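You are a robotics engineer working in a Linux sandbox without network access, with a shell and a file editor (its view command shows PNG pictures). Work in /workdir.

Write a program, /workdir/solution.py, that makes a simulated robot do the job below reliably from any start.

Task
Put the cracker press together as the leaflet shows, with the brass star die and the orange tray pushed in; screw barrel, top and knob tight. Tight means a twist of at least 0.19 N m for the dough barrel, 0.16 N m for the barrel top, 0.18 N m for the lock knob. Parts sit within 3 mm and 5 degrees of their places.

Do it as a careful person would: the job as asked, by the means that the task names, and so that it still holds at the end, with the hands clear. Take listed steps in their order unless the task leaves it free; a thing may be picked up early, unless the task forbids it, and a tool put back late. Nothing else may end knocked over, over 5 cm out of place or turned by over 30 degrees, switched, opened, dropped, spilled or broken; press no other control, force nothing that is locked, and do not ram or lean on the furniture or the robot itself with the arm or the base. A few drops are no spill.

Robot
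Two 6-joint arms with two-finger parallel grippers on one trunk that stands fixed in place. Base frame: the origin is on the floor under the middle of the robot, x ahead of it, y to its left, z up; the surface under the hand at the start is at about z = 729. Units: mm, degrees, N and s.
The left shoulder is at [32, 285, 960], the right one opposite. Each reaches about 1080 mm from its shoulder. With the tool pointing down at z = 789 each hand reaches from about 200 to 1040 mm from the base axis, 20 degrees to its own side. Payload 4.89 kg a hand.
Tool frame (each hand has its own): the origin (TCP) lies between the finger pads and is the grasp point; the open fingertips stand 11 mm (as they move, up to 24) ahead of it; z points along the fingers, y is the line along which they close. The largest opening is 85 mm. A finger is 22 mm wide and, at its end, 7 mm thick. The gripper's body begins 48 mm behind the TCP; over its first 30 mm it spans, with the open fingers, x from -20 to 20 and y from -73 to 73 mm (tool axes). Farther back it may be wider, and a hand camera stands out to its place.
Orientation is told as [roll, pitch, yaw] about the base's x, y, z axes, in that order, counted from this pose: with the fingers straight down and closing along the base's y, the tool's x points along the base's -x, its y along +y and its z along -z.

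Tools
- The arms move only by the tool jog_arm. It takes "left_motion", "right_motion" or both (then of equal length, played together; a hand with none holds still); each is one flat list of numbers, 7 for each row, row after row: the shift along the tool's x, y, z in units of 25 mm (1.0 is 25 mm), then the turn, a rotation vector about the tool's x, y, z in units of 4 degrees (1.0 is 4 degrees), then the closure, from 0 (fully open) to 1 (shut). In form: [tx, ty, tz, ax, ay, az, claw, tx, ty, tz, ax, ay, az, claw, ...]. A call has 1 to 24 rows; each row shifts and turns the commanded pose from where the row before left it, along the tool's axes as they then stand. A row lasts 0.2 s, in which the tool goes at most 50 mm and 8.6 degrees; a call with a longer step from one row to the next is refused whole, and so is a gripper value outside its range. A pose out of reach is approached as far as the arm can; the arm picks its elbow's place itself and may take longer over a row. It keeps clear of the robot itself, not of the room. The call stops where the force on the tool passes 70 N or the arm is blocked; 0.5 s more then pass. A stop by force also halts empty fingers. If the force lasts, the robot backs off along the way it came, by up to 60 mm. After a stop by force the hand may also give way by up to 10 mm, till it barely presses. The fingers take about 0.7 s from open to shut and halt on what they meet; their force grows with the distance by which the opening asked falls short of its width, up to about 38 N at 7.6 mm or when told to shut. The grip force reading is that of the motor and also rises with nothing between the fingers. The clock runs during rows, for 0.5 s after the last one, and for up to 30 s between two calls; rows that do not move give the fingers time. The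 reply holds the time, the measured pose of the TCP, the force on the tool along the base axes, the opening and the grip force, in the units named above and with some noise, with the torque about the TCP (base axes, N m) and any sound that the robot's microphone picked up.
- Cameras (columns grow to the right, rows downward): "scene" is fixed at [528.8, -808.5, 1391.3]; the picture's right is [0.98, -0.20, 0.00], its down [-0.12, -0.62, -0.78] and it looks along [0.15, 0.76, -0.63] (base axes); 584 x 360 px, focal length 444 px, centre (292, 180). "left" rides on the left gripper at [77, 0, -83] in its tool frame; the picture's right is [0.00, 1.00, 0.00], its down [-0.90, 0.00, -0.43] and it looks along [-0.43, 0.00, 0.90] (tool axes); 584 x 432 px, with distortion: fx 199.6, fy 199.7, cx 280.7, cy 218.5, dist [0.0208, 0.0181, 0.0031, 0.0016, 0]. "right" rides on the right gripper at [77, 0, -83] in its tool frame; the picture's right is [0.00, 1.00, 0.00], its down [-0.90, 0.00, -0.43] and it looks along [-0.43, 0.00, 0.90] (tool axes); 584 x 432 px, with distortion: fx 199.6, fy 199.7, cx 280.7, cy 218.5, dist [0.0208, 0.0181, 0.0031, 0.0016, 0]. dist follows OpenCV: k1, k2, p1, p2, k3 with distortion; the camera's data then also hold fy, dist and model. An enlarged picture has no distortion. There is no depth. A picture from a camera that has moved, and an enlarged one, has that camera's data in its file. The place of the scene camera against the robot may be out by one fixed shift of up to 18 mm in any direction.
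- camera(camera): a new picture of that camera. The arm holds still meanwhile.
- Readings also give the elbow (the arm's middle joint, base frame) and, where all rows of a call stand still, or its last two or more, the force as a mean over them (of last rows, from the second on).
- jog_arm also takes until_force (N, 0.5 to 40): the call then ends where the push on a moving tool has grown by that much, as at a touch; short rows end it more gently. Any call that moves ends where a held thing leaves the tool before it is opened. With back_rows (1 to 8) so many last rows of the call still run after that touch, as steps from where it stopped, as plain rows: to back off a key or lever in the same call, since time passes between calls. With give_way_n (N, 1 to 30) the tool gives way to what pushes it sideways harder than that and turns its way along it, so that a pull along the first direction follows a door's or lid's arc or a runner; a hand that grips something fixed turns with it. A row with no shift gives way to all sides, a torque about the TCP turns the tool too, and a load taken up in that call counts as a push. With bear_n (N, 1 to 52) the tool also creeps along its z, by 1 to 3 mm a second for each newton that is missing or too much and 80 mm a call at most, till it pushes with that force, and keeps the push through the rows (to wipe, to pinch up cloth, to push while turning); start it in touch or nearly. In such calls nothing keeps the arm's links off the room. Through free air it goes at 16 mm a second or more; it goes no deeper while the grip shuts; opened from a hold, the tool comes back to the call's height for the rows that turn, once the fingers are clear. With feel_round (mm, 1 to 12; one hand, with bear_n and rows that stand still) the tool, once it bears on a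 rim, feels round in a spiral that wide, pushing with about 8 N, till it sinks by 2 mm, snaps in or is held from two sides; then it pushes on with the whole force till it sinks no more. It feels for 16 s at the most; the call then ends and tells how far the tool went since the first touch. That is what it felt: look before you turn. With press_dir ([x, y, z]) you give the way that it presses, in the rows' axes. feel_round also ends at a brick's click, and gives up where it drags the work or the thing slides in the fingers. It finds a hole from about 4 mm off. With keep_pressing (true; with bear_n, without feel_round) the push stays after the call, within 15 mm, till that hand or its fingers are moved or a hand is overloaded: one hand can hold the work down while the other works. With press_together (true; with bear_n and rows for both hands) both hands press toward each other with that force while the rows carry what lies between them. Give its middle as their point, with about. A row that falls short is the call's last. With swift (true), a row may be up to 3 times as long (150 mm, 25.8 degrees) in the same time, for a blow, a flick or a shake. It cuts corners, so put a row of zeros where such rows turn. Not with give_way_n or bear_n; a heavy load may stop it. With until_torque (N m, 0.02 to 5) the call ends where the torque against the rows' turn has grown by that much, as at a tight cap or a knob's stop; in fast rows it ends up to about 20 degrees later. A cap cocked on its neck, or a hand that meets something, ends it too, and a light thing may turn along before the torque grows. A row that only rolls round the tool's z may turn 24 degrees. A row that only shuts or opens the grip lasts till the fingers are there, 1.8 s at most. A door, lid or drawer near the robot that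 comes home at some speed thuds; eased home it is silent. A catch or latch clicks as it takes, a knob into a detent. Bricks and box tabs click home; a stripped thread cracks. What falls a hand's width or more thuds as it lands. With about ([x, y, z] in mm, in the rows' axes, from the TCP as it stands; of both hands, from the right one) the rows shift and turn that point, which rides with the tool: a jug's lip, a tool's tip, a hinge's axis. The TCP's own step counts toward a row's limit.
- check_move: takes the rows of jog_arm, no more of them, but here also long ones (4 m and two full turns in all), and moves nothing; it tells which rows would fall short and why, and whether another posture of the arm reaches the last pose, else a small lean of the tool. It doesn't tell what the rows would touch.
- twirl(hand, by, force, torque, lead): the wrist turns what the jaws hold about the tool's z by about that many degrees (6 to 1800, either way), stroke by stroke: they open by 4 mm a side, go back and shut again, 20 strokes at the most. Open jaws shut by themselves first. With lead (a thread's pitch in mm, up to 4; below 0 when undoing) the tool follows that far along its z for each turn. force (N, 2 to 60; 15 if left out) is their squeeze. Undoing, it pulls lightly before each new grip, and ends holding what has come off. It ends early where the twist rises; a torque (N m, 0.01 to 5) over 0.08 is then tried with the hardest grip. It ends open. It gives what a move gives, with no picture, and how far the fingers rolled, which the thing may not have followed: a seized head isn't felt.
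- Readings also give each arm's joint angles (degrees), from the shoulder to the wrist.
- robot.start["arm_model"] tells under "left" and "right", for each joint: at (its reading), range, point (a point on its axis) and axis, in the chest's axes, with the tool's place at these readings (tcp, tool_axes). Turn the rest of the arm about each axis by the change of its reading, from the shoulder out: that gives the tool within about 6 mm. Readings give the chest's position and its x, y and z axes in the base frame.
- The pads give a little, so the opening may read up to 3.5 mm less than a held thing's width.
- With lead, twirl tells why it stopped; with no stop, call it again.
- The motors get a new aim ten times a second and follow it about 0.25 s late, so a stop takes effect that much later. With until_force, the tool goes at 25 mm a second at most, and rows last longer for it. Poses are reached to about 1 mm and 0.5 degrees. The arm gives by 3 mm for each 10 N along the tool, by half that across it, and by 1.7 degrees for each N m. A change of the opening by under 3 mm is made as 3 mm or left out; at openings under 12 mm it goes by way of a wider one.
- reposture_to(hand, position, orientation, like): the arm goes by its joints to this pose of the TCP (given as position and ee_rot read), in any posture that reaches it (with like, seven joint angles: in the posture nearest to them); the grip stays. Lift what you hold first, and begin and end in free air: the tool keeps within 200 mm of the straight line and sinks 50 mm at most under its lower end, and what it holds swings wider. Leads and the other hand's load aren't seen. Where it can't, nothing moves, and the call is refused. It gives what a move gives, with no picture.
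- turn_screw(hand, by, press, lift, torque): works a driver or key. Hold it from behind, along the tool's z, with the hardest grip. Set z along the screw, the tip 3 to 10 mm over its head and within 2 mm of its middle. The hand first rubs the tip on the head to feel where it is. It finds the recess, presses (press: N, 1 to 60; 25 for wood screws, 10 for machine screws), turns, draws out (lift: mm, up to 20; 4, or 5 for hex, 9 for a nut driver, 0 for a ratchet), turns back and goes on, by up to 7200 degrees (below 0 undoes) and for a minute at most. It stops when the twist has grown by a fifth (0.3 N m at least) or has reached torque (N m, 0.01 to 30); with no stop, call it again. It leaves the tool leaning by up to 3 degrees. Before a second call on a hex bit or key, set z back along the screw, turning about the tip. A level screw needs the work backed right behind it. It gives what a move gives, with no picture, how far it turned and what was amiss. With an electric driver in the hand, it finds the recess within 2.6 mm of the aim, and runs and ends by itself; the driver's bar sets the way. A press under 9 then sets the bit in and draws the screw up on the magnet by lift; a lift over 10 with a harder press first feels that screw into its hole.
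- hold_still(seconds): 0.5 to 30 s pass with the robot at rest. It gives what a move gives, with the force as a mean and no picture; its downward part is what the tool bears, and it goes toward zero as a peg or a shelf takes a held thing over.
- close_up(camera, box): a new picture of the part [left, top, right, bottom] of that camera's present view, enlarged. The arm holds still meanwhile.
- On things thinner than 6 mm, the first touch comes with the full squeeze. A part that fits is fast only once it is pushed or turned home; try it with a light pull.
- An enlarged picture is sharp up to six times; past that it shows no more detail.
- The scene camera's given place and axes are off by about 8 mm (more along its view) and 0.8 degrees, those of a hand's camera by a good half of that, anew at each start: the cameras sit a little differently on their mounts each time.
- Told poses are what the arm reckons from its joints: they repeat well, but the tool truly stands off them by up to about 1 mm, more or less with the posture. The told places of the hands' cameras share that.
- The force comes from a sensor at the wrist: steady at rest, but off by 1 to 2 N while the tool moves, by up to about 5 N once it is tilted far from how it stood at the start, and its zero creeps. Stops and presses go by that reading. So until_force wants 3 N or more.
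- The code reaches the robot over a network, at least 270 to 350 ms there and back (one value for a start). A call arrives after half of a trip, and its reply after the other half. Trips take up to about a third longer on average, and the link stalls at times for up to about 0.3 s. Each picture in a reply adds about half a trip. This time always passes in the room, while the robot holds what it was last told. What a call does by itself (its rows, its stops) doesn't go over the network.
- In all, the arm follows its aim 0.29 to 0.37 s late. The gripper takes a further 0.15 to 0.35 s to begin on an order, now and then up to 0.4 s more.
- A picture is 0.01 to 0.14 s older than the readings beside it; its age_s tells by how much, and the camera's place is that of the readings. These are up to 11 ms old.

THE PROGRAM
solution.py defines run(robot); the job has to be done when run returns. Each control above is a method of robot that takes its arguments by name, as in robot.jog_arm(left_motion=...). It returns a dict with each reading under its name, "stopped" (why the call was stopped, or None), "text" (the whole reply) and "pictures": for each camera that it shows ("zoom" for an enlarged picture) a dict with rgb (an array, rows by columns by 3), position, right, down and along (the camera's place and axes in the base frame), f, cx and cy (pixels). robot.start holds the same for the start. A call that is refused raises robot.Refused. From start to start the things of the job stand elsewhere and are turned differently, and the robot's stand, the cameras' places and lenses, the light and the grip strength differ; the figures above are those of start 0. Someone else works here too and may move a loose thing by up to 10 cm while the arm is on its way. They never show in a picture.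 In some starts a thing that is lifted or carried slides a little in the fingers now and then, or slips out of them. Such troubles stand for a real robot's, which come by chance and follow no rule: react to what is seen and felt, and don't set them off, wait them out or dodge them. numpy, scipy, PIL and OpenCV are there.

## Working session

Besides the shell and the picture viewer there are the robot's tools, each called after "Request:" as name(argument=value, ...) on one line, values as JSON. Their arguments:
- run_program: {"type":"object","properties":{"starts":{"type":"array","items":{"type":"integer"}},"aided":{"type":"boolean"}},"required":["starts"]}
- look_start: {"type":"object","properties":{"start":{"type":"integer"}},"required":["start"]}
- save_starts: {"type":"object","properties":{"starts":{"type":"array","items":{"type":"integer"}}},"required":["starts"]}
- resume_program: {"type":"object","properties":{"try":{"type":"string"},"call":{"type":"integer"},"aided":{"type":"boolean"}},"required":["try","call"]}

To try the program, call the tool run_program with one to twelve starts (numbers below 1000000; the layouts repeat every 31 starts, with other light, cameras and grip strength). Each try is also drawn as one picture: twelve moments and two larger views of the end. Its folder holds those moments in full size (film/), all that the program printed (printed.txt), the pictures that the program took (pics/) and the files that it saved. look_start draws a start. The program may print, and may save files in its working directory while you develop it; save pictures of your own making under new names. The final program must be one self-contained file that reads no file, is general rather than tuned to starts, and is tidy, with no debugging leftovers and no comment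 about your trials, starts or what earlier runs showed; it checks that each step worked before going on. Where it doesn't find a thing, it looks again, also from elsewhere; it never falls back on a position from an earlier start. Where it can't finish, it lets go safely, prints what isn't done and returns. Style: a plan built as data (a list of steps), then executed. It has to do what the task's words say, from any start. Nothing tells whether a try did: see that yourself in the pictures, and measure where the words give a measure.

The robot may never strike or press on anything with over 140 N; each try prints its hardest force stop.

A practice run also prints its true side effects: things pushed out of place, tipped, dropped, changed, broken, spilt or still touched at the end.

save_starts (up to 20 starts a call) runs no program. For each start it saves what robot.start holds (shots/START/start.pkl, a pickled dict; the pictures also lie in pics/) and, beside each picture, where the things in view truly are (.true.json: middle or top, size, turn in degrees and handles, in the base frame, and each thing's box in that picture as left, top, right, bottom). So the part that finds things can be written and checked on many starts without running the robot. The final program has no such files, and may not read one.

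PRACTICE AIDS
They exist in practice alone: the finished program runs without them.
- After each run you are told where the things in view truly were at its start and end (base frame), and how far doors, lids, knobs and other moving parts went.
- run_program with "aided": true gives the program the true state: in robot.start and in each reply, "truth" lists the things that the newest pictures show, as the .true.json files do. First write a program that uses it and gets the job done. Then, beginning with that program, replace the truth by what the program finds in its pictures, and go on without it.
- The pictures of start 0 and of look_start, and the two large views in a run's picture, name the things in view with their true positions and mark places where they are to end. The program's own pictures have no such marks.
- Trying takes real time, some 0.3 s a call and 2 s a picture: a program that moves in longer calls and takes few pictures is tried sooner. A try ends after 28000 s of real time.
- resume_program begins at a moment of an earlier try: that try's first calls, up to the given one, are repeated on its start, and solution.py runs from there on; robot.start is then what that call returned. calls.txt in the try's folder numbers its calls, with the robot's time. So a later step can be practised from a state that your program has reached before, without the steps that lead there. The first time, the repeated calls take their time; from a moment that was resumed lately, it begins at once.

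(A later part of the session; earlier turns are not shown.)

```bash
cd /workdir && ls -la . src dev tools runs | head -150 && cat src/01_head.py src/02_shapes.py
```

```text
.:
total 68
drwxr-xr-x 10 agent agent  4096 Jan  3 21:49 .
drwxr-xr-x 22 root  root   4096 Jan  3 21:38 ..
drwxr-xr-x  2 agent agent  4096 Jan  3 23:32 dev
drwxr-xr-x  2 agent agent  4096 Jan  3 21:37 pics
drwxr-xr-x 44 agent agent  4096 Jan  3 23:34 runs
drwxr-xr-x 18 agent agent  4096 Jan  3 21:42 shots
-rw-r--r--  1 agent agent 25299 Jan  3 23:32 solution.py
drwxr-xr-x  2 agent agent  4096 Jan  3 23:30 src
drwxr-xr-x  3 agent agent  4096 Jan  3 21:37 start0
drwxr-xr-x  2 agent agent  4096 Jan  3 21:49 tmp
drwxr-xr-x  2 agent agent  4096 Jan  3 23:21 tools

dev:
total 88
drwxr-xr-x  2 agent agent 4096 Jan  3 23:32 .
drwxr-xr-x 10 agent agent 4096 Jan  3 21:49 ..
-rw-r--r--  1 agent agent  904 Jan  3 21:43 e1.py
-rw-r--r--  1 agent agent  960 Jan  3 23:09 e10.py
-rw-r--r--  1 agent agent  932 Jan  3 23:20 e11.py
-rw-r--r--  1 agent agent  453 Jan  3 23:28 e12.py
-rw-r--r--  1 agent agent 1517 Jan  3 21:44 e2.py
-rw-r--r--  1 agent agent 2014 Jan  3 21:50 e3.py
-rw-r--r--  1 agent agent 1303 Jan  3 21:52 e4.py
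-rw-r--r--  1 agent agent 1589 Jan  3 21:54 e5.py
-rw-r--r--  1 agent agent  776 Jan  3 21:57 e6.py
-rw-r--r--  1 agent agent  481 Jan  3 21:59 e7.py
-rw-r--r--  1 agent agent 1904 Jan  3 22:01 e8.py
-rw-r--r--  1 agent agent 1953 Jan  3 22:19 e9.py
-rw-r--r--  1 agent agent 5280 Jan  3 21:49 geofit.py
-rw-r--r--  1 agent agent 2628 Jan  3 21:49 geofit2.py
-rw-r--r--  1 agent agent 1376 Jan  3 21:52 geofit3.py
-rw-r--r--  1 agent agent 3752 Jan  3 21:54 lib0.py
-rw-r--r--  1 agent agent 4742 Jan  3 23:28 old_shapes.py
-rw-r--r--  1 agent agent 1224 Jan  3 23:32 s1.py

runs:
total 176
drwxr-xr-x 44 agent agent 4096 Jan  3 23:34 .
drwxr-xr-x 10 agent agent 4096 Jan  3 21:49 ..
drwxr-xr-x  4 agent agent 4096 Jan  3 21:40 001_start0
drwxr-xr-x  4 agent agent 4096 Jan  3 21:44 003_start9
drwxr-xr-x  4 agent agent 4096 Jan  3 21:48 004_start14
drwxr-xr-x  4 agent agent 4096 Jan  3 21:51 005_start14
drwxr-xr-x  4 agent agent 4096 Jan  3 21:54 006_start7
drwxr-xr-x  4 agent agent 4096 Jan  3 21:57 007_start14
drwxr-xr-x  4 agent agent 4096 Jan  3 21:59 008_start14
drwxr-xr-x  4 agent agent 4096 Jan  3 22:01 009_start14
drwxr-xr-x  4 agent agent 4096 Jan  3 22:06 010_start14
drwxr-xr-x  4 agent agent 4096 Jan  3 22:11 011_start14
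drwxr-xr-x  4 agent agent 4096 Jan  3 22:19 012_start14
drwxr-xr-x  4 agent agent 4096 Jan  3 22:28 013_start14
drwxr-xr-x  4 agent agent 4096 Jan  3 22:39 014_start14
drwxr-xr-x  4 agent agent 4096 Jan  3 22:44 015_start14
drwxr-xr-x  4 agent agent 4096 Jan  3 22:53 016_start14
drwxr-xr-x  4 agent agent 4096 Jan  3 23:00 017_start14
drwxr-xr-x  4 agent agent 4096 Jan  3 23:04 018_start14
drwxr-xr-x  4 agent agent 4096 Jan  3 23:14 019_start14
drwxr-xr-x  4 agent agent 4096 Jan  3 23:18 020_start3
drwxr-xr-x  4 agent agent 4096 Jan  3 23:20 021_start3
drwxr-xr-x  4 agent agent 4096 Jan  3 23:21 022_start3
drwxr-xr-x  4 agent agent 4096 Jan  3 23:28 023_start31
drwxr-xr-x  4 agent agent 4096 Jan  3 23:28 023_start33
drwxr-xr-x  4 agent agent 4096 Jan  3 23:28 023_start37
drwxr-xr-x  4 agent agent 4096 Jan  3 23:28 023_start39
drwxr-xr-x  4 agent agent 4096 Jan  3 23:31 024_start62
drwxr-xr-x  4 agent agent 4096 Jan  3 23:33 025_start100
drwxr-xr-x  4 agent agent 4096 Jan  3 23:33 025_start93
drwxr-xr-x  4 agent agent 4096 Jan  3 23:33 025_start94
drwxr-xr-x  4 agent agent 4096 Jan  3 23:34 025_start95
drwxr-xr-x  4 agent agent 4096 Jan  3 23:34 025_start96
drwxr-xr-x  4 agent agent 4096 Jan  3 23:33 025_start97
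drwxr-xr-x  4 agent agent 4096 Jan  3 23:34 025_start98
drwxr-xr-x  4 agent agent 4096 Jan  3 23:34 025_start99
drwxr-xr-x  4 agent agent 4096 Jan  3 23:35 026_start101
drwxr-xr-x  4 agent agent 4096 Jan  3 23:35 026_start102
drwxr-xr-x  4 agent agent 4096 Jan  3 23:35 026_start103
drwxr-xr-x  4 agent agent 4096 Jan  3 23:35 026_start104
drwxr-xr-x  4 agent agent 4096 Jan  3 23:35 026_start105
drwxr-xr-x  4 agent agent 4096 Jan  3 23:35 026_start106
drwxr-xr-x  4 agent agent 4096 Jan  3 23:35 026_start107
drwxr-xr-x  4 agent agent 4096 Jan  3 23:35 026_start108

src:
total 40
drwxr-xr-x  2 agent agent  4096 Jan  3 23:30 .
drwxr-xr-x 10 agent agent  4096 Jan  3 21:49 ..
-rw-r--r--  1 agent agent  2365 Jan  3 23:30 01_head.py
-rw-r--r--  1 agent agent  5899 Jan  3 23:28 02_shapes.py
-rw-r--r--  1 agent agent  3447 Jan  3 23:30 03_things.py
-rw-r--r--  1 agent agent 12364 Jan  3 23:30 04_arm.py

tools:
total 20
drwxr-xr-x  2 agent agent 4096 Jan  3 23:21 .
drwxr-xr-x 10 agent agent 4096 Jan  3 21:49 ..
-rw-r--r--  1 agent agent 1760 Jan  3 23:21 maps.py
-rw-r--r--  1 agent agent  653 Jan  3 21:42 mont.py
-rw-r--r--  1 agent agent 1144 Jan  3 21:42 tab.py
"""Assemble the cracker press as its leaflet shows."""
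import functools
import itertools

import cv2
import numpy as np
from scipy import ndimage
from scipy.spatial.distance import cdist
from scipy.spatial.transform import Rotation

# ---------------------------------------------------------------- geometry
# A pose is a 4 x 4 matrix; lengths are mm and angles degrees.

X, Y, Z = np.eye(3)


def unit(v):
    v = np.asarray(v, float)
    return v / np.maximum(np.linalg.norm(v, axis=-1, keepdims=True), 1e-9)


def length(v):
    return float(np.linalg.norm(v))


def wrap(angle, period=360.0):
    return (angle + period / 2) % period - period / 2


def shift(x, y=None, z=None):
    pose = np.eye(4)
    pose[:3, 3] = x if y is None else (x, y, z)
    return pose


def turn(axis, angle, about=(0, 0, 0)):
    x, y, z = unit(axis)
    cross = np.array([[0, -z, y], [z, 0, -x], [-y, x, 0]])
    a = np.radians(angle)
    pose = np.eye(4)
    pose[:3, :3] += np.sin(a) * cross + (1 - np.cos(a)) * cross @ cross
    pose[:3, 3] = about - pose[:3, :3] @ about
    return pose


def inverse(pose):
    back = np.eye(4)
    back[:3, :3] = pose[:3, :3].T
    back[:3, 3] = -pose[:3, 3] @ pose[:3, :3]
    return back


def carry(pose, points):
    """Points moved by a pose, or by each of a stack of poses."""
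    offset = pose[:3, 3] if pose.ndim == 2 else pose[:, None, :3, 3]
    return np.asarray(points, float) @ pose[..., :3, :3].swapaxes(-1, -2) + offset


def place(pose):
    return pose[:3, 3].copy()


def rotation_vector(pose):
    return Rotation.from_matrix(pose[:3, :3]).as_rotvec(degrees=True)


def angle_between(a, b):
    return float(np.degrees(np.arccos(np.clip(unit(a) @ unit(b), -1, 1))))


def heading(v):
    return float(np.degrees(np.arctan2(v[1], v[0])))


def tilt(pose):
    return angle_between(pose[:3, 2], Z)


def swing(a, b, about=(0, 0, 0)):
    """The shortest turn that takes the direction a to the direction b."""
    axis = np.cross(a, b)
    if length(axis) < 1e-6:
        axis = np.cross(a, (0.6, 0.8, 0.01))
    return turn(axis, angle_between(a, b), about)


def nudge(step, about=(0, 0, 0)):
    """The motion of six numbers: a shift and a rotation vector."""
    return shift(step[:3]) @ turn(step[3:], length(step[3:]), about)


def pointing_down(point, yaw=0.0):
    return shift(point) @ turn(Z, yaw) @ turn(Y, 180)

# ------------------------------------------------------------------ shapes


def outline(half_x, half_y, corner, z, centre=(0, 0)):
    """A level rectangle with rounded corners, anticlockwise; a circle if all three sizes are equal."""
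    if corner >= max(half_x, half_y):
        a = np.radians(np.arange(0, 360, 7.5))
        points = corner * np.c_[np.cos(a), np.sin(a)]
    else:
        points = np.array([(sx * (half_x - corner) + corner * np.cos(a), sy * (half_y - corner) + corner * np.sin(a))
                           for k, (sx, sy) in enumerate([(1, 1), (-1, 1), (-1, -1), (1, -1)])
                           for a in np.radians(90 * k + np.linspace(0, 90, 5 if corner > 0 else 1))])
    return np.c_[points + centre, np.full(len(points), float(z))]


def circle(radius, z):
    return outline(radius, radius, radius, z)


class Solid:
    """A convex body: an outline extruded along z and drawn in as its profile of (inset, z) pairs says."""

    def __init__(self, half_x, half_y, corner, profile, centre):
        loops = np.array([outline(half_x - d, half_y - d, corner - d, z, centre) for d, z in profile])
        ahead = np.roll(loops, -1, axis=1)
        sides = unit(np.cross(ahead[:-1] - loops[:-1], loops[1:] - loops[:-1]))
        cap = np.tile(Z, (1, loops.shape[1], 1))
        faces = np.concatenate([-cap, sides, cap])
        self.edges = np.concatenate([
            np.stack([loops, ahead, faces[:-1], faces[1:]], 2).reshape(-1, 4, 3),
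            np.stack([loops[:-1], loops[1:], sides, np.roll(sides, 1, 1)], 2).reshape(-1, 4, 3)])
        self.normals = np.vstack([sides.reshape(-1, 3), -Z, Z])
        self.offsets = (self.normals * np.vstack([loops[:-1].reshape(-1, 3), loops[0, 0], loops[-1, 0]])).sum(1)
        self.corners = loops.reshape(-1, 3)
        low, high = profile[0][1], profile[-1][1]
        self.middle = np.array([*centre, (low + high) / 2])
        self.core = np.array([half_x - corner, half_y - corner, (high - low) / 2])
        self.corner = corner

    def distance(self, points):
        """The signed distance to the prism round the body."""
        x, y, z = np.moveaxis(np.abs(points - self.middle) - self.core, -1, 0)
        flat = np.hypot(np.maximum(x, 0), np.maximum(y, 0)) + np.minimum(np.maximum(x, y), 0) - self.corner
        return np.hypot(np.maximum(flat, 0), np.maximum(z, 0)) + np.minimum(np.maximum(flat, z), 0)

    def crossed(self, points, rays, margin):
        """Which stretches from points to points + rays pass through the body grown by margin."""
        rate = rays @ self.normals.T
        rate[np.abs(rate) < 1e-9] = 1e-9
        t = (self.offsets + margin - points @ self.normals.T) / rate
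        return np.where(rate < 0, t, 0).max(1) < np.where(rate > 0, t, 1).min(1)


def lathe(*profile, centre=(0, 0)):
    """A solid of revolution from (radius, z) pairs."""
    widest = max(radius for radius, _ in profile)
    return Solid(widest, widest, widest, [(widest - radius, z) for radius, z in profile], centre)


def block(half_x, half_y, low, high, corner=0.0, ease=0.0, centre=(0, 0)):
    """A box; corner rounds its upright edges and ease its top and bottom ones."""
    arc = [(ease * (1 - np.sin(a)), ease * (1 - np.cos(a))) for a in np.radians([0, 30, 60, 90] if ease else [0])]
    return Solid(half_x, half_y, corner, [(d, low + z) for d, z in arc] + [(d, high - z) for d, z in arc[::-1]], centre)


class Shape:
    """Solids and the marks on their top and bottom faces, sampled along every edge that a camera may see."""

    def __init__(self, solids, above=(), below=(), spacing=2.5):
        self.solids = solids
        edges = [solid.edges for solid in solids]
        for loops, facing in ((above, Z), (below, -Z)):
            for loop in loops:
                normal = np.tile(facing, (len(loop), 1))
                edges.append(np.stack([loop, np.roll(loop, -1, 0), normal, normal], 1))
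        start, end, left, right = np.concatenate(edges).transpose(1, 0, 2)
        size = np.linalg.norm(end - start, axis=1)
        count = np.maximum(np.ceil(size / spacing).astype(int), 1)
        edge = np.repeat(np.arange(len(size)), count)
        along = np.concatenate([(np.arange(n) + 0.5) / n for n in count])
        self.points = start[edge] + along[:, None] * (end - start)[edge]
        self.tangents = unit(end - start)[edge]
        self.left, self.right = left[edge], right[edge]
        bend = (self.left * self.right).sum(1)
        self.sharp = (bend < 0.75) | (self.left == self.right).all(1)
        self.share = (size / count)[edge] / spacing
        self.corners = np.vstack([solid.corners for solid in solids])
        self.middle = (self.corners.min(0) + self.corners.max(0)) / 2
        self.radius = np.linalg.norm(self.corners - self.middle, axis=1).max()
        self.height = self.corners[:, 2].max()
        self.skin = self.points[np.unique(np.round(self.points / (0.2 * self.radius + 3)), axis=0, return_index=True)[1]]

    def distance(self, points):
        return np.min([solid.distance(points) for solid in self.solids], 0)

    def crossed(self, points, rays, margin):
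        return np.any([solid.crossed(points, rays, margin) for solid in self.solids], 0)

    def seen_from(self, eye):
        """Indices of the edge samples in sight, and their outward directions (zero off the silhouette)."""
        rays = eye - self.points
        a, b = (rays * self.left).sum(1) > 0, (rays * self.right).sum(1) > 0
        index = np.flatnonzero((a != b) | (self.sharp & a))
        index = index[~self.crossed(self.points[index], rays[index], -0.15)]
        out = unit(np.cross(self.tangents[index], rays[index]))
        out *= np.sign((out * (self.left + self.right)[index]).sum(1))[:, None]
        backed = self.crossed(self.points[index] + 0.6 * out - rays[index], 2 * rays[index], 0)
        return index, out * (~backed & (a != b)[index])[:, None]
```

```bash
cd /workdir && cat src/03_things.py src/04_arm.py
```

```text
# ------------------------------------------------------------------ things
# Each thing's frame has its origin under its axis and z up; the stand's front is its -y.

STAR = np.array([(r * np.cos(a), r * np.sin(a), 0) for r, a in zip([13.5, 5] * 6, np.radians(np.arange(0, 360, 30)))])
DIE = lathe((19.4, 0), (20, 0.6), (20, 12.4), (19.4, 13))
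BOARD = Shape([block(100, 140, 0, 8)], spacing=8)
SHAPES = {
    "stand": Shape([block(70, 75, 2, 12, 2.6, 2.5, (0, -20)), block(66, 32, 70, 80), lathe((23.7, 80), (23.7, 91)),
                    block(43, 2.6, 12, 22, centre=(0, 41.6)),
                    *[lathe((9, 12), (9, 70), centre=(x, 0)) for x in (-56, 56)],
                    *[block(2, 54.3, 12, 16.5, centre=(x, -15.4)) for x in (-41.2, 41.2)]], spacing=3),
    "tray": Shape([block(38, 58, 0, 18, 7, 1.5)], [outline(35, 55, 4, 18)]),
    "star die": Shape([DIE], [STAR + 13 * Z], [STAR], spacing=1.5),
    "ribbon die": Shape([DIE]),
    "barrel": Shape([lathe((28, 0), (28, 22), (22, 26)), lathe((22, 26), (22, 100))],
                    [circle(19, 100)], [circle(24.5, 0)]),
    "plunger": Shape([lathe((18.2, 0), (18.2, 13)), lathe((6, 13), (6, 104)), lathe((4.8, 104), (4.8, 118)),
                      lathe((3, 118), (3, 131))]),
    "top": Shape([lathe((27, 0), (27, 16)), lathe((11, 16), (11, 22))], [circle(6.4, 22)], [circle(22.5, 0)]),
    "handle": Shape([block(58, 12, 0, 16, 3.1, 3)], [outline(4.6, 4.6, 0, 16)], [outline(4.6, 4.6, 0, 0)]),
    "knob": Shape([lathe((9, 0), (9, 3)), lathe((13.6, 3), (13.6, 15), (8, 16.4), (1, 17))], [], [circle(3.2, 0)],
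                  spacing=1.5),
    "left board": BOARD,
    "right board": BOARD,
    "leaflet": Shape([block(210, 148, -2, 0, centre=(0, 148))], spacing=10),
}


class Trouble(Exception):
    """Something went otherwise than planned; the step may be tried again."""


class Thing:
    def __init__(self, name):
        self.name = name
        self.shape = SHAPES[name]
        self.pose = None

    @property
    def middle(self):
        return carry(self.pose, self.shape.middle)


class Cell:
    """The robot, its latest readings and what is known of the table."""

    def __init__(self, robot):
        self.robot = robot
        self.reading = robot.start
        self.arms = [Arm(self, "left"), Arm(self, "right")]
        self.things = {name: Thing(name) for name in SHAPES}
        self.table = 730.0

    def call(self, control, **arguments):
        reply = getattr(self.robot, control)(**arguments)
        if "left_position" in reply:
            self.reading = reply
        return reply

    def obstacles(self, ignore=()):
        held = [arm.load for arm in self.arms]
        return [t for t in self.things.values() if t.pose is not None and t not in ignore and t not in held]

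    def clearance(self, centres, radii, ignore=(), enough=60.0):
        """For each set of spheres, its distance to the table and the things on it, up to enough."""
        gaps = np.minimum(centres[..., 2] - self.table - radii, enough)
        radii = np.broadcast_to(radii, gaps.shape)
        for thing in self.obstacles(ignore):
            near = ((centres - thing.middle) ** 2).sum(-1) < (thing.shape.radius + radii + enough) ** 2
            if near.any():
                distance = thing.shape.distance(carry(inverse(thing.pose), centres[near]))
                gaps[near] = np.minimum(gaps[near], distance - radii[near])
        return gaps.min(-1)


# -------------------------------------------------------------------- arms

UPPER_ARM, FOREARM, WRIST_OFFSET, WRIST_LINK, TOOL_LENGTH = 425, 392, 134, 100, 242
ROLL_LIMIT = 170
WIDEST = 85
CAMERA = shift(77, 0, -83) @ turn(Y, -25.5) @ turn(Z, 90)


def fingertip(opening):
    """How far the fingertips stand ahead of the TCP."""
    return 11 + 54 * (np.sqrt(1 - ((opening / 2 - 5) / 57.15) ** 2) - 0.755)


@functools.lru_cache(maxsize=None)
def hand_spheres(opening):
    """Rows of x, y, z and radius that cover the gripper and, last, its camera, in the tool's frame."""
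    pad, tip = opening / 2, fingertip(opening)
    finger = [(x, pad + y, tip - 0.5, 0.5) for x in (-10.5, 10.5) for y in (0.5, 7)]
    finger += [(x, pad + 3.8, tip - z, 3.8) for x in (-7.5, 0, 7.5) for z in (3.8, 10.5)]
    finger += [(x, pad + 6.5, tip - z, 6.5) for x in (-5, 5) for z in (19, 27, 35, 43)]
    bend = np.arcsin((pad - 5) / 57.15) - np.radians(34)
    knuckle, joint = np.array([30.6 + 32 * np.cos(bend), -83.4 - 32 * np.sin(bend)]), np.array([pad + 25, tip - 51])
    finger += [(x, *p, 10) for x in (-6, 6) for p in [*np.linspace(knuckle, joint, 4), (pad + 15, tip - 44), (44, -82)]]
    finger += [(x, *p, 9) for x in (-12, 0, 12) for p in np.linspace((pad + 9, tip - 49), (18, -66), 3)]
    body = [(0, y, -69, 21.5) for y in (-20, 0, 20)] + [(0, y, -92, 33) for y in (-12, 12)]
    body += [(0, 0, -z, 43) for z in (128, 160, 195)] + [(0, 0, -245, 52), (0, 0, -275, 50)]
    body += [(-40, 0, -92, 25), (-40, 0, -112, 25), (55, 0, -115, 18), (83, 0, -98, 26)]
    return np.array(finger + [(x, -y, z, r) for x, y, z, r in finger] + body, float)


class Posture:
    """How an arm stands for each of some TCP places and tool directions, with its elbow up."""

    def __init__(self, arm, points, axes):
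        self.wrist = points - TOOL_LENGTH * axes
        x, y, _ = (self.wrist - arm.base).T
        bearing = np.arctan2(y, x) - np.arcsin(np.clip(arm.inward * WRIST_OFFSET / np.hypot(x, y), -1, 1))
        out = np.c_[np.cos(bearing), np.sin(bearing), 0 * x]
        across = np.cross(Z, out)
        self.link = unit(np.cross(axes, across))
        self.knuckle = self.wrist - WRIST_LINK * self.link
        self.cuff = self.knuckle - arm.inward * WRIST_OFFSET * across
        span = np.linalg.norm(self.cuff - arm.base, axis=1, keepdims=True)
        along = (self.cuff - arm.base) / span
        part = np.minimum((span ** 2 + UPPER_ARM ** 2 - FOREARM ** 2) / (2 * span), UPPER_ARM)
        self.elbow = arm.base + part * along + np.sqrt(UPPER_ARM ** 2 - part ** 2) * np.cross(along, across)
        self.stretch = span[:, 0] / (UPPER_ARM + FOREARM)
        self.fine = ((0.4 < self.stretch) & (self.stretch < 0.988) & (np.abs((axes * across).sum(1)) < 0.92)
                     & (self.link[:, 2] > -0.8) & ((self.link * out).sum(1) > 0.1))
        self.strain = (np.maximum(self.stretch - 0.9, 0) / 0.02) ** 2

    def rolls(self, poses):
        """The angle of the last joint for tool poses with these places and directions."""
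        x = poses[:, :3, 0]
        return np.degrees(np.arctan2((np.cross(x, self.link) * poses[:, :3, 2]).sum(1), -(x * self.link).sum(1)))

    def spheres(self):
        forearm = [self.cuff + k * (self.elbow - self.cuff) for k in (0, 0.15, 0.3, 0.5, 0.7)]
        return np.stack([self.knuckle, (self.knuckle + self.wrist) / 2, (self.knuckle + self.cuff) / 2, *forearm], 1)


class Arm:
    def __init__(self, cell, side):
        self.cell, self.side = cell, side
        self.inward = -1 if side == "left" else 1
        self.base = np.add(cell.reading["chest position"], (60, -420 * self.inward, 0))
        self.opening = min(self.read("width"), WIDEST)
        self.aim = self.pose
        self.mount = np.zeros(6)
        self.load, self.hold = None, None

    def read(self, name):
        return np.array(self.cell.reading[f"{self.side}_{name}"], float)

    @property
    def pose(self):
        pose = shift(self.read("position"))
        pose[:3, :3] = Rotation.from_euler("xyz", self.read("ee_rot"), degrees=True).as_matrix()
        return pose @ turn(Y, 180)

    @property
    def other(self):
        return next(arm for arm in self.cell.arms if arm is not self)

    def posture(self, poses):
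        return Posture(self, poses[:, :3, 3], poses[:, :3, 2])

    def roll(self, pose):
        return float(self.posture(pose[None]).rolls(pose[None])[0])

    def spheres(self, poses, opening=None):
        """Centres (one set for each pose) and radii of spheres that cover the hand and the forearm."""
        hand = hand_spheres(round(float(self.read("width") if opening is None else opening)))
        limb = self.posture(poses).spheres()
        return np.concatenate([carry(poses, hand[:, :3]), limb], 1), np.r_[hand[:, 3], np.full(limb.shape[1], 58)]

    def clearance(self, poses, opening=None, ignore=()):
        """For each pose, the room that the arm has from the table, the things on it and the other arm."""
        centres, radii = self.spheres(poses, opening)
        theirs, sizes = self.other.spheres(self.other.pose[None])
        mine, big = radii > 9.5, sizes > 9.5
        apart = cdist(centres[:, mine].reshape(-1, 3), theirs[0, big]) - sizes[big]
        apart = (apart.min(1).reshape(len(poses), -1) - radii[mine]).min(1)
        return np.minimum(self.cell.clearance(centres, radii, ignore), apart)

    def cheapest(self, poses, costs, room):
        """The pose of least cost that is in reach and has that much room."""
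        posture = self.posture(poses)
        usable = np.flatnonzero(posture.fine & (np.abs(posture.rolls(poses)) < ROLL_LIMIT))
        usable = usable[np.argsort((costs + posture.strain)[usable])]
        for k in range(0, len(usable), 40):
            some = poses[usable[k:k + 40]]
            free = self.clearance(some) > room
            if free.any():
                return some[free][0]
        return None

    def sweep(self, waypoints, step, angle):
        """Poses one row apart through waypoints of place, tool direction and roll, eased at both ends."""
        w = np.array([np.r_[point, axis, roll] for point, axis, roll in waypoints])
        rows = [max(length(b[:3] - a[:3]) / step,
                    (1.3 * angle_between(a[3:6], b[3:6]) + abs(b[6] - a[6]) + 0.1 * length(b[:2] - a[:2])) / angle, 1e-3)
                for a, b in zip(w, w[1:])]
        marks = np.r_[0, np.cumsum(rows)]
        pace = np.r_[0.3, 0.65, np.ones(max(int(marks[-1]) - 1, 0)), 0.65, 0.3, 0.1]
        w = np.array([np.interp(np.cumsum(pace) / pace.sum() * marks[-1], marks, column) for column in w.T]).T
        axes, rolls = unit(w[:, 3:6]), np.radians(w[:, 6:])
        link = Posture(self, w[:, :3], axes).link
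        x = -np.cos(rolls) * link - np.sin(rolls) * np.cross(axes, link)
        poses = np.tile(np.eye(4), (len(w), 1, 1))
        poses[:, :3] = np.stack([x, np.cross(axes, x), axes, w[:, :3]], 2)
        return poses

    def waypoint(self, pose, height=0.0, draw=0.0):
        """A pose as a waypoint: raised to a height, and drawn toward the shoulder as told or as the reach demands."""
        point = place(pose)
        if height or draw:
            point[2] = max(point[2], height)
            points = point + np.arange(draw, draw + 250, 10)[:, None] * unit((self.base - point) * (1, 1, 0))
            point = points[np.argmax(Posture(self, points, np.tile(pose[:3, 2], (len(points), 1))).stretch < 0.965)]
        return point, pose[:3, 2], self.roll(pose)

    def route(self, goal):
        """The best of some ways to a pose: short, in reach and well clear of everything."""
        step, angle = (22, 6) if self.load else (36, 7.5)
        ends = self.waypoint(self.aim), self.waypoint(goal)
        heights = [max(self.aim[2, 3], goal[2, 3])] + [self.cell.table + h for h in (150, 220, 290, 360, 430)]
        ways = [[]] + [[self.waypoint(self.aim, h, a), self.waypoint(goal, h, b)]
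                       for h in heights for a, b in ((0, 0), (90, 0), (0, 90), (170, 170))]
        options = sorted((self.sweep([ends[0], *way, ends[1]], step, angle) for way in ways), key=len)
        best, least = None, np.inf
        for poses in options:
            if len(poses) < least and self.posture(poses).fine[1:].all():
                room = self.clearance(poses)
                if self.load:
                    room = np.minimum(room, self.cell.clearance(carry(poses @ self.hold, self.load.shape.skin), 0))
                cost = len(poses) + ((np.maximum(50 - room, 0) / 20) ** 3).sum()
                if cost < least and room.min() > min(8, room[0] - 1, room[-1] - 1):
                    best, least = poses, cost
        if best is None:
            raise Trouble(f"the {self.side} arm finds no free way")
        return best

    def play(self, poses, **options):
        """Run the tool through poses, one a row; returns why it stopped early, if it did."""
        for k in range(0, len(poses), 24):
            rows = []
            for pose in poses[k:k + 24]:
                step, self.aim = inverse(self.aim) @ pose, pose
                rows += [*place(step) / 25, *rotation_vector(step) / 4, 1 - self.opening / WIDEST]
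            reply = self.cell.call("jog_arm", **{f"{self.side}_motion": [float(v) for v in rows]}, **options)
            error = inverse(self.aim) @ self.pose
            if reply["stopped"] or "bear_n" in options or "out of reach" in reply["text"]:
                self.aim = self.pose
            else:
                self.aim = self.aim @ nudge(0.3 * np.r_[place(error), rotation_vector(error)])
            if reply["stopped"]:
                return reply["stopped"]
        return None

    def travel(self, goal):
        """Go to a pose through free air."""
        stopped = self.play(self.route(goal))
        if stopped or length(place(self.pose) - place(goal)) > 12:
            raise Trouble(f"the {self.side} arm did not get through: {stopped or 'it fell short'}")

    def glide(self, goal, speed=60.0, **options):
        """Go straight to a pose near by, at a speed in mm a second."""
        return self.play(self.sweep([self.waypoint(self.aim), self.waypoint(goal)], 0.2 * speed, 4), **options)

    def grip(self, opening):
        self.opening = min(opening, WIDEST)
        self.play([self.aim])

    def face(self, point, direction, distance, roll=None, above=16):
        """Bring the camera to look at a point as nearly as may be along a direction and from a distance."""
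        sight = CAMERA @ turn(X, above)
        sides = [unit(np.cross(direction, carry(turn(Z, a), X))) for a in range(10, 370, 45)]
        directions = [direction] + [carry(turn(side, lean), direction) for side in sides for lean in (12, 25, 40)]
        spins = np.array([turn(Z, a) @ inverse(sight) for a in range(0, 360, 15)])
        poses, costs = [], []
        for d, farther in itertools.product(directions, (1, 1.2, 1.5)):
            poses.append(shift(point) @ swing(Z, d) @ shift(0, 0, -distance * farther) @ spins)
            costs += [angle_between(d, direction) + 60 * (farther - 1)] * len(spins)
        poses = np.concatenate(poses)
        rolls = self.posture(poses).rolls(poses)
        costs += 0.08 * np.abs(rolls - self.roll(self.aim)) if roll is None else 0.4 * np.abs(rolls - roll)
        goal = self.cheapest(poses, costs, 35)
        if goal is None:
            raise Trouble(f"the {self.side} camera finds no place to look from")
        self.travel(goal)

    def photograph(self, point, radius):
        """An enlarged picture of a ball round a point, or None if the camera is turned away from it."""
        lens = self.cell.lenses[self.side]
        x, y, z = carry(inverse(self.pose @ CAMERA), point + radius * np.r_[np.eye(3), -np.eye(3)] @ (self.pose @ CAMERA)[:3, :3].T).T
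        if z.min() < 20:
            return None
        spots = np.c_[x / z, y / z] * lens["f"] + (lens["cx"], lens["cy"])
        size = np.array(lens["rgb"].shape[1::-1])
        half = size / 2 * np.clip((np.ptp(spots, axis=0) / size).max(), 1 / 6, 1)
        middle = np.clip((spots.min(0) + spots.max(0)) / 2, half, size - half)
        return self.enlarge(np.r_[middle - half, middle + half])

    def enlarge(self, box):
        reply = self.cell.call("close_up", camera=self.side, box=[int(v) for v in box])
        return View(reply["pictures"]["zoom"], self)
```

```bash
cd /workdir && cat dev/s1.py dev/geofit.py tools/mont.py
```

```text
import pickle
LOG=[]
class View:
    def __init__(s,pic,arm):
        LOG.append(dict(pic=dict(pic),side=arm.side,reading={k:v for k,v in arm.cell.reading.items() if k not in('pictures','truth')},truth=TRUTH[0]))
TRUTH=[None]
def run(robot):
    cell=Cell(robot); cell.lenses=robot.start['pictures']
    call=cell.call
    def c2(control,**k):
        r=call(control,**k); TRUTH[0]=r.get('truth'); return r
    cell.call=c2
    L,R=cell.arms
    R.travel(pointing_down((430,-400,1080)))
    for arm in cell.arms:
        for x,y,t in ((640,310,14),(770,260,25),(770,40,25),(640,90,14)):
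            arm.travel(pointing_down((x,-arm.inward*y,1090))@turn(Y,-t))
            for box in ((20,0,340,240),(240,0,560,240)): arm.enlarge(box)
        t=next(t for e in LOG for t in e['truth'] if t['name']=='press stand'); c=np.array(t['centre'])
        out=unit((c-arm.base)*(1,1,0))
        for bearing,lean,roll in ((0,12,-150),(70,35,-75),(0,45,0),(-70,35,75),(0,12,150)):
            d=carry(turn(Z,bearing),out)*np.sin(np.radians(lean))-Z*np.cos(np.radians(lean))
            arm.face(c,d,300,roll); arm.photograph(c,120)
        arm.travel(pointing_down((430,-400*arm.inward,1080)))
    pickle.dump(LOG,open('log.pkl','wb'))
import sys,pickle
for f in ('01_head','02_shapes'): exec(open(f'/workdir/src/{f}.py').read())
class V:
    def __init__(s,e):
        p=e['pic']; s.rgb=np.asarray(p['rgb']); s.f,s.cx,s.cy=p['f'],p['cx'],p['cy']; s.h=e['h']
        s.told=np.eye(4); s.told[:3,:3]=Rotation.from_matrix(np.array([p['right'],p['down'],p['along']]).T).as_matrix(); s.told[:3,3]=p['position']
        L=np.log(cv2.GaussianBlur(s.rgb.astype(np.float32),(0,0),0.9)+12)
        s.F=np.dstack([L.mean(2),1.5*(L[...,0]-L[...,1]),1.2*(L[...,2]-L[...,1])]).astype(np.float32)
    def cam(s,c): return s.told@nudge(c[s.h])
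    def proj(s,P,c):
        q=carry(inverse(s.cam(c)),P); return q[:,:2]/q[:,2:]*s.f+[s.cx-.5,s.cy-.5]
def measure(v,uv,n,k):
    t=np.arange(-k-1,k+2.); tt=np.c_[-n[:,1],n[:,0]]
    pr=0
    for o in (-1.5,0,1.5):
        g=(uv+o*tt)[:,None]+t[None,:,None]*n[:,None]
        pr=pr+cv2.remap(v.F,g[...,0].astype(np.float32),g[...,1].astype(np.float32),cv2.INTER_LINEAR,borderMode=cv2.BORDER_REPLICATE)/3
    G=np.linalg.norm(np.diff(pr,axis=1),axis=2); tm=(t[1:]+t[:-1])/2
    pk=np.zeros_like(G,bool); pk[:,1:-1]=(G[:,1:-1]>=G[:,2:])&(G[:,1:-1]>=G[:,:-2])
    S=np.sqrt(G)*pk*np.exp(-(tm/k)**2)
    j=np.clip(S.argmax(1),1,G.shape[1]-2); i=np.arange(len(j))
    a,b,c=G[i,j-1],G[i,j],G[i,j+1]
    d=tm[j]+np.clip(0.5*(a-c)/np.minimum(a-2*b+c,-1e-6),-.5,.5)
    return d,b*pk[i,j]
def fit(make,par,free,pose,views,cal,dof,calfree=(),ks=(16,12,8,8,5,5,3,3,3,2,2)):
    par=dict(par)
    for k in ks:
        sh=make(par); ds=[]
        for n in free:
            for e in (1e-3,-1e-3):
                s2=make({**par,n:par[n]+e})
                if len(s2.points)==len(sh.points): break
            ds.append((s2.points-sh.points)/e if len(s2.points)==len(sh.points) else 0*sh.points)
        mid=carry(pose,sh.middle); Js=[];rs=[];ws=[]
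        for v in views:
            idx,out=sh.seen_from(carry(inverse(pose),place(v.cam(cal))))
            P=carry(pose,sh.points[idx]); uv=v.proj(P,cal)
            ok=(uv[:,0]>3)&(uv[:,0]<v.rgb.shape[1]-4)&(uv[:,1]>3)&(uv[:,1]<v.rgb.shape[0]-4)
            idx,P,uv=idx[ok],P[ok],uv[ok]
            if not len(idx): continue
            t=v.proj(P+sh.tangents[idx]@pose[:3,:3].T*.1,cal)-uv; n=unit(np.c_[-t[:,1],t[:,0]])
            d,g=measure(v,uv,n,k)
            cols=[v.proj(carry(nudge(np.eye(6)[i]*1e-3,mid),P),cal) for i in dof]
            cols+=[v.proj(P,{**cal,h:cal[h]+np.eye(6)[i]*1e-3}) for h in calfree for i in range(6)]
            cols+=[v.proj(P+1e-3*D[idx]@pose[:3,:3].T,cal) for D in ds]
            Js.append(np.array([((c-uv)*n).sum(1)/1e-3 for c in cols]).T); rs.append(d); ws.append(sh.share[idx]*np.clip(g/0.04,0,1)**2)
        J=np.vstack(Js);r=np.concatenate(rs);w=np.concatenate(ws); x=np.zeros(J.shape[1])
        for sc in (k,k/2,k/3,k/4,k/4):
            ww=w/(1+((r-J@x)/max(sc,.7))**2)
            x=np.linalg.solve(J.T@(J*ww[:,None])+np.eye(len(x))*2,J.T@(ww*r))
        st=np.zeros(6); st[list(dof)]=x[:len(dof)]; pose=nudge(st,mid)@pose; o=len(dof)
        for h in calfree: cal[h]=cal[h]+x[o:o+6]; o+=6
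        for n,dx in zip(free,x[o:]): par[n]+=dx
    print('rms',np.sqrt((ww*r*r).sum()/ww.sum()).round(2),{k:round(float(v),2) for k,v in par.items()},carry(pose,sh.middle).round(2),round(heading(pose[:3,0]),2),round(tilt(pose),2),{h:cal[h].round(2) for h in calfree})
    return par,pose
def draw(sh,pose,views,cal,out,cols=3):
    ims=[]
    for v in views:
        im=v.rgb.copy(); im=np.clip(im*1.4,0,255).astype(np.uint8)
        idx,o=sh.seen_from(carry(inverse(pose),place(v.cam(cal))))
        for u,oo in zip(v.proj(carry(pose,sh.points[idx]),cal),o):
            if np.abs(u).max()<2000: cv2.circle(im,tuple(int(x) for x in u*16),10,(255,255,0) if oo.any() else (0,255,255),-1,cv2.LINE_AA,4)
        c=np.zeros((440,590,3),np.uint8); c[:min(440,im.shape[0]),:min(590,im.shape[1])]=im[:440,:590]; ims.append(c)
    if out is None: return ims
    grid(ims,out,cols)
def grid(ims,out,cols=3):
    while len(ims)%cols: ims.append(ims[0]*0)
    cv2.imwrite(out,np.vstack([np.hstack(ims[i:i+cols]) for i in range(0,len(ims),cols)])[...,::-1])
def stand(p):
    return Shape([block(70,75,0,p['bz'],3.01,3,centre=(0,p['by'])),block(p['bx'],p['bw'],p['b0'],p['b1']),lathe((p['rr'],p['b1']),(p['rr'],p['rt'])),
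      *[lathe((p['pr'],p['bz']),(p['pr'],p['b0']),centre=(s*p['px'],0)) for s in(1,-1)],
      *[block(p['lw'],p['ll'],p['bz'],p['lz'],centre=(s*p['lx'],p['ly'])) for s in(1,-1)],block(p['sx'],p['sw'],p['bz'],p['sz'],centre=(0,p['sy']))],[circle(p['ri'],p['riz'])])
SP=dict(bz=10,by=-15,bx=70.1,bw=30.1,b0=70.2,b1=80.1,rr=23,rt=92,pr=9,px=58,lw=2,ll=50.1,lz=15.1,lx=41,ly=-12,sx=44,sw=2.4,sz=19,sy=42,ri=17,riz=89)
if __name__=='__main__':
    log=pickle.load(open('/workdir/runs/004_start14/log.pkl','rb'))
    vs=[V(e) for e in log if e['name']=='press stand']
    cal={'left':np.zeros(6),'right':np.zeros(6)}
    pose=shift(749,-15,736)@turn(Z,165)@shift(0,15,0)
    par,pose=fit(stand,SP,['by','bw','b1','rr'],pose,vs,cal,(0,1,2,5),('left','right'),ks=(24,20,16,12,8))
    par,pose=fit(stand,par,list(SP),pose,vs,cal,(0,1,2,5),('left','right'),ks=(8,6,5,4,4,3,3,3))
    draw(stand(par),pose,vs[:8]+vs[-1:],cal,'/workdir/tmp/a.png')
    pickle.dump(cal,open('/workdir/tmp/cal14.pkl','wb'))
import sys
from PIL import Image, ImageDraw
def mont(files,out,cols=3,w=None):
    ims=[Image.open(f).convert('RGB') for f in files]
    if w: ims=[i.resize((w,int(i.height*w/i.width)),Image.LANCZOS) for i in ims]
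    W=max(i.width for i in ims);H=max(i.height for i in ims)
    rows=(len(ims)+cols-1)//cols
    M=Image.new('RGB',(W*cols,H*rows))
    for k,i in enumerate(ims):
        M.paste(i,(W*(k%cols),H*(k//cols)))
        ImageDraw.Draw(M).text((W*(k%cols)+3,H*(k//cols)+3),'/'.join(files[k].split('/')[-3:]),fill=(255,255,0))
    M.save(out)
if __name__=='__main__':
    mont(sys.argv[4:],sys.argv[1],int(sys.argv[2]),int(sys.argv[3]) or None)
```

```bash
cd /workdir && ls runs/025_start93/pics | head -60; python -c "
import pickle,numpy as np,cv2
L=pickle.load(open('runs/025_start93/log.pkl','rb'))
ims=[e['pic']['rgb'] for e in L]
print([ (i.shape,round(e['pic']['f'])) for i,e in zip(ims,L)])
print(L[0]['pic'].keys()); print(L[0]['truth'])
S=ims[:8]+ims[13:21]
S=[cv2.resize(np.asarray(i),(480,360)) for i in S]
cv2.imwrite('tmp/a.png',np.vstack([np.hstack(S[i:i+4]) for i in range(0,16,4)])[...,::-1])
"
```

```text
000_left.json
000_left.png
000_right.json
000_right.png
000_scene.json
000_scene.png
004_zoom.json
004_zoom.png
005_zoom.json
005_zoom.png
007_zoom.json
007_zoom.png
008_zoom.json
008_zoom.png
011_zoom.json
011_zoom.png
012_zoom.json
012_zoom.png
014_zoom.json
014_zoom.png
015_zoom.json
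015_zoom.png
019_zoom.json
019_zoom.png
022_zoom.json
022_zoom.png
025_zoom.json
025_zoom.png
028_zoom.json
028_zoom.png
031_zoom.json
031_zoom.png
037_zoom.json
037_zoom.png
038_zoom.json
038_zoom.png
040_zoom.json
040_zoom.png
041_zoom.json
041_zoom.png
044_zoom.json
044_zoom.png
045_zoom.json
045_zoom.png
047_zoom.json
047_zoom.png
048_zoom.json
048_zoom.png
052_zoom.json
052_zoom.png
055_zoom.json
055_zoom.png
058_zoom.json
058_zoom.png
061_zoom.json
061_zoom.png
064_zoom.json
064_zoom.png
[((436, 584, 3), 377), ((436, 584, 3), 376), ((436, 584, 3), 377), ((436, 584, 3), 376), ((436, 584, 3), 377), ((436, 584, 3), 376), ((436, 584, 3), 377), ((436, 584, 3), 376), ((436, 584, 3), 523), ((436, 584, 3), 523), ((436, 584, 3), 523), ((436, 584, 3), 525), ((436, 584, 3), 523), ((436, 584, 3), 377), ((436, 584, 3), 376), ((436, 584, 3), 377), ((436, 584, 3), 376), ((436, 584, 3), 377), ((436, 584, 3), 376), ((436, 584, 3), 377), ((436, 584, 3), 376), ((436, 584, 3), 525), ((436, 584, 3), 525), ((436, 584, 3), 523), ((436, 584, 3), 520), ((436, 584, 3), 523)]
dict_keys(['position', 'right', 'down', 'along', 'f', 'cx', 'cy', 'age_s', 'rgb'])
[{'name': 'press stand', 'centre': [869.0, -90.0, 783.0], 'size': [140.0, 150.0, 92.0], 'yaw': -174.0, 'tilt': 0, 'foot_top_z': [737.0, 829.0]}, {'name': 'catch tray', 'centre': [896.0, 174.0, 754.0], 'size': [76.0, 116.0, 18.0], 'yaw': 172.0, 'tilt': 0, 'foot_top_z': [745.0, 763.0]}, {'name': 'star die', 'centre': [814.0, 128.0, 751.0], 'size': [40.0, 40.0, 13.0], 'yaw': 93.0, 'tilt': 0, 'foot_top_z': [745.0, 758.0]}, {'name': 'plunger', 'centre': [716.0, 64.0, 810.0], 'size': [36.0, 36.0, 131.0], 'yaw': 79.0, 'tilt': 0, 'foot_top_z': [745.0, 876.0]}, {'name': 'plunger handle', 'centre': [583.0, -343.0, 750.0], 'size': [116.0, 24.0, 16.0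], 'yaw': 64.0, 'tilt': 12, 'foot_top_z': [737.0, 763.0]}, {'name': 'dough barrel', 'centre': [969.0, -214.0, 762.0], 'size': [56.0, 56.0, 100.0], 'yaw': -131.0, 'tilt': 94, 'foot_top_z': [720.0, 804.0]}, {'name': 'barrel top', 'centre': [786.0, -337.0, 756.0], 'size': [54.0, 54.0, 22.0], 'yaw': 152.0, 'tilt': 0, 'foot_top_z': [745.0, 767.0]}, {'name': 'lock knob', 'centre': [651.0, -308.0, 753.0], 'size': [28.0, 28.0, 17.0], 'yaw': 147.0, 'tilt': 0, 'foot_top_z': [745.0, 762.0]}, {'name': 'ribbon die', 'centre': [732.0, 178.0, 751.0], 'size': [40.0, 40.0, 13.0], 'yaw': -62.0, 'tilt': 0, 'foot_top_z': [745.0, 758.0]}, {'name': 'press parts board', 'centre': [824.0, 138.0, 741.0], 'size': [200.0, 280.0, 8.0], 'yaw': -87.0, 'tilt': 0, 'foot_top_z': [737.0, 745.0]}]
```

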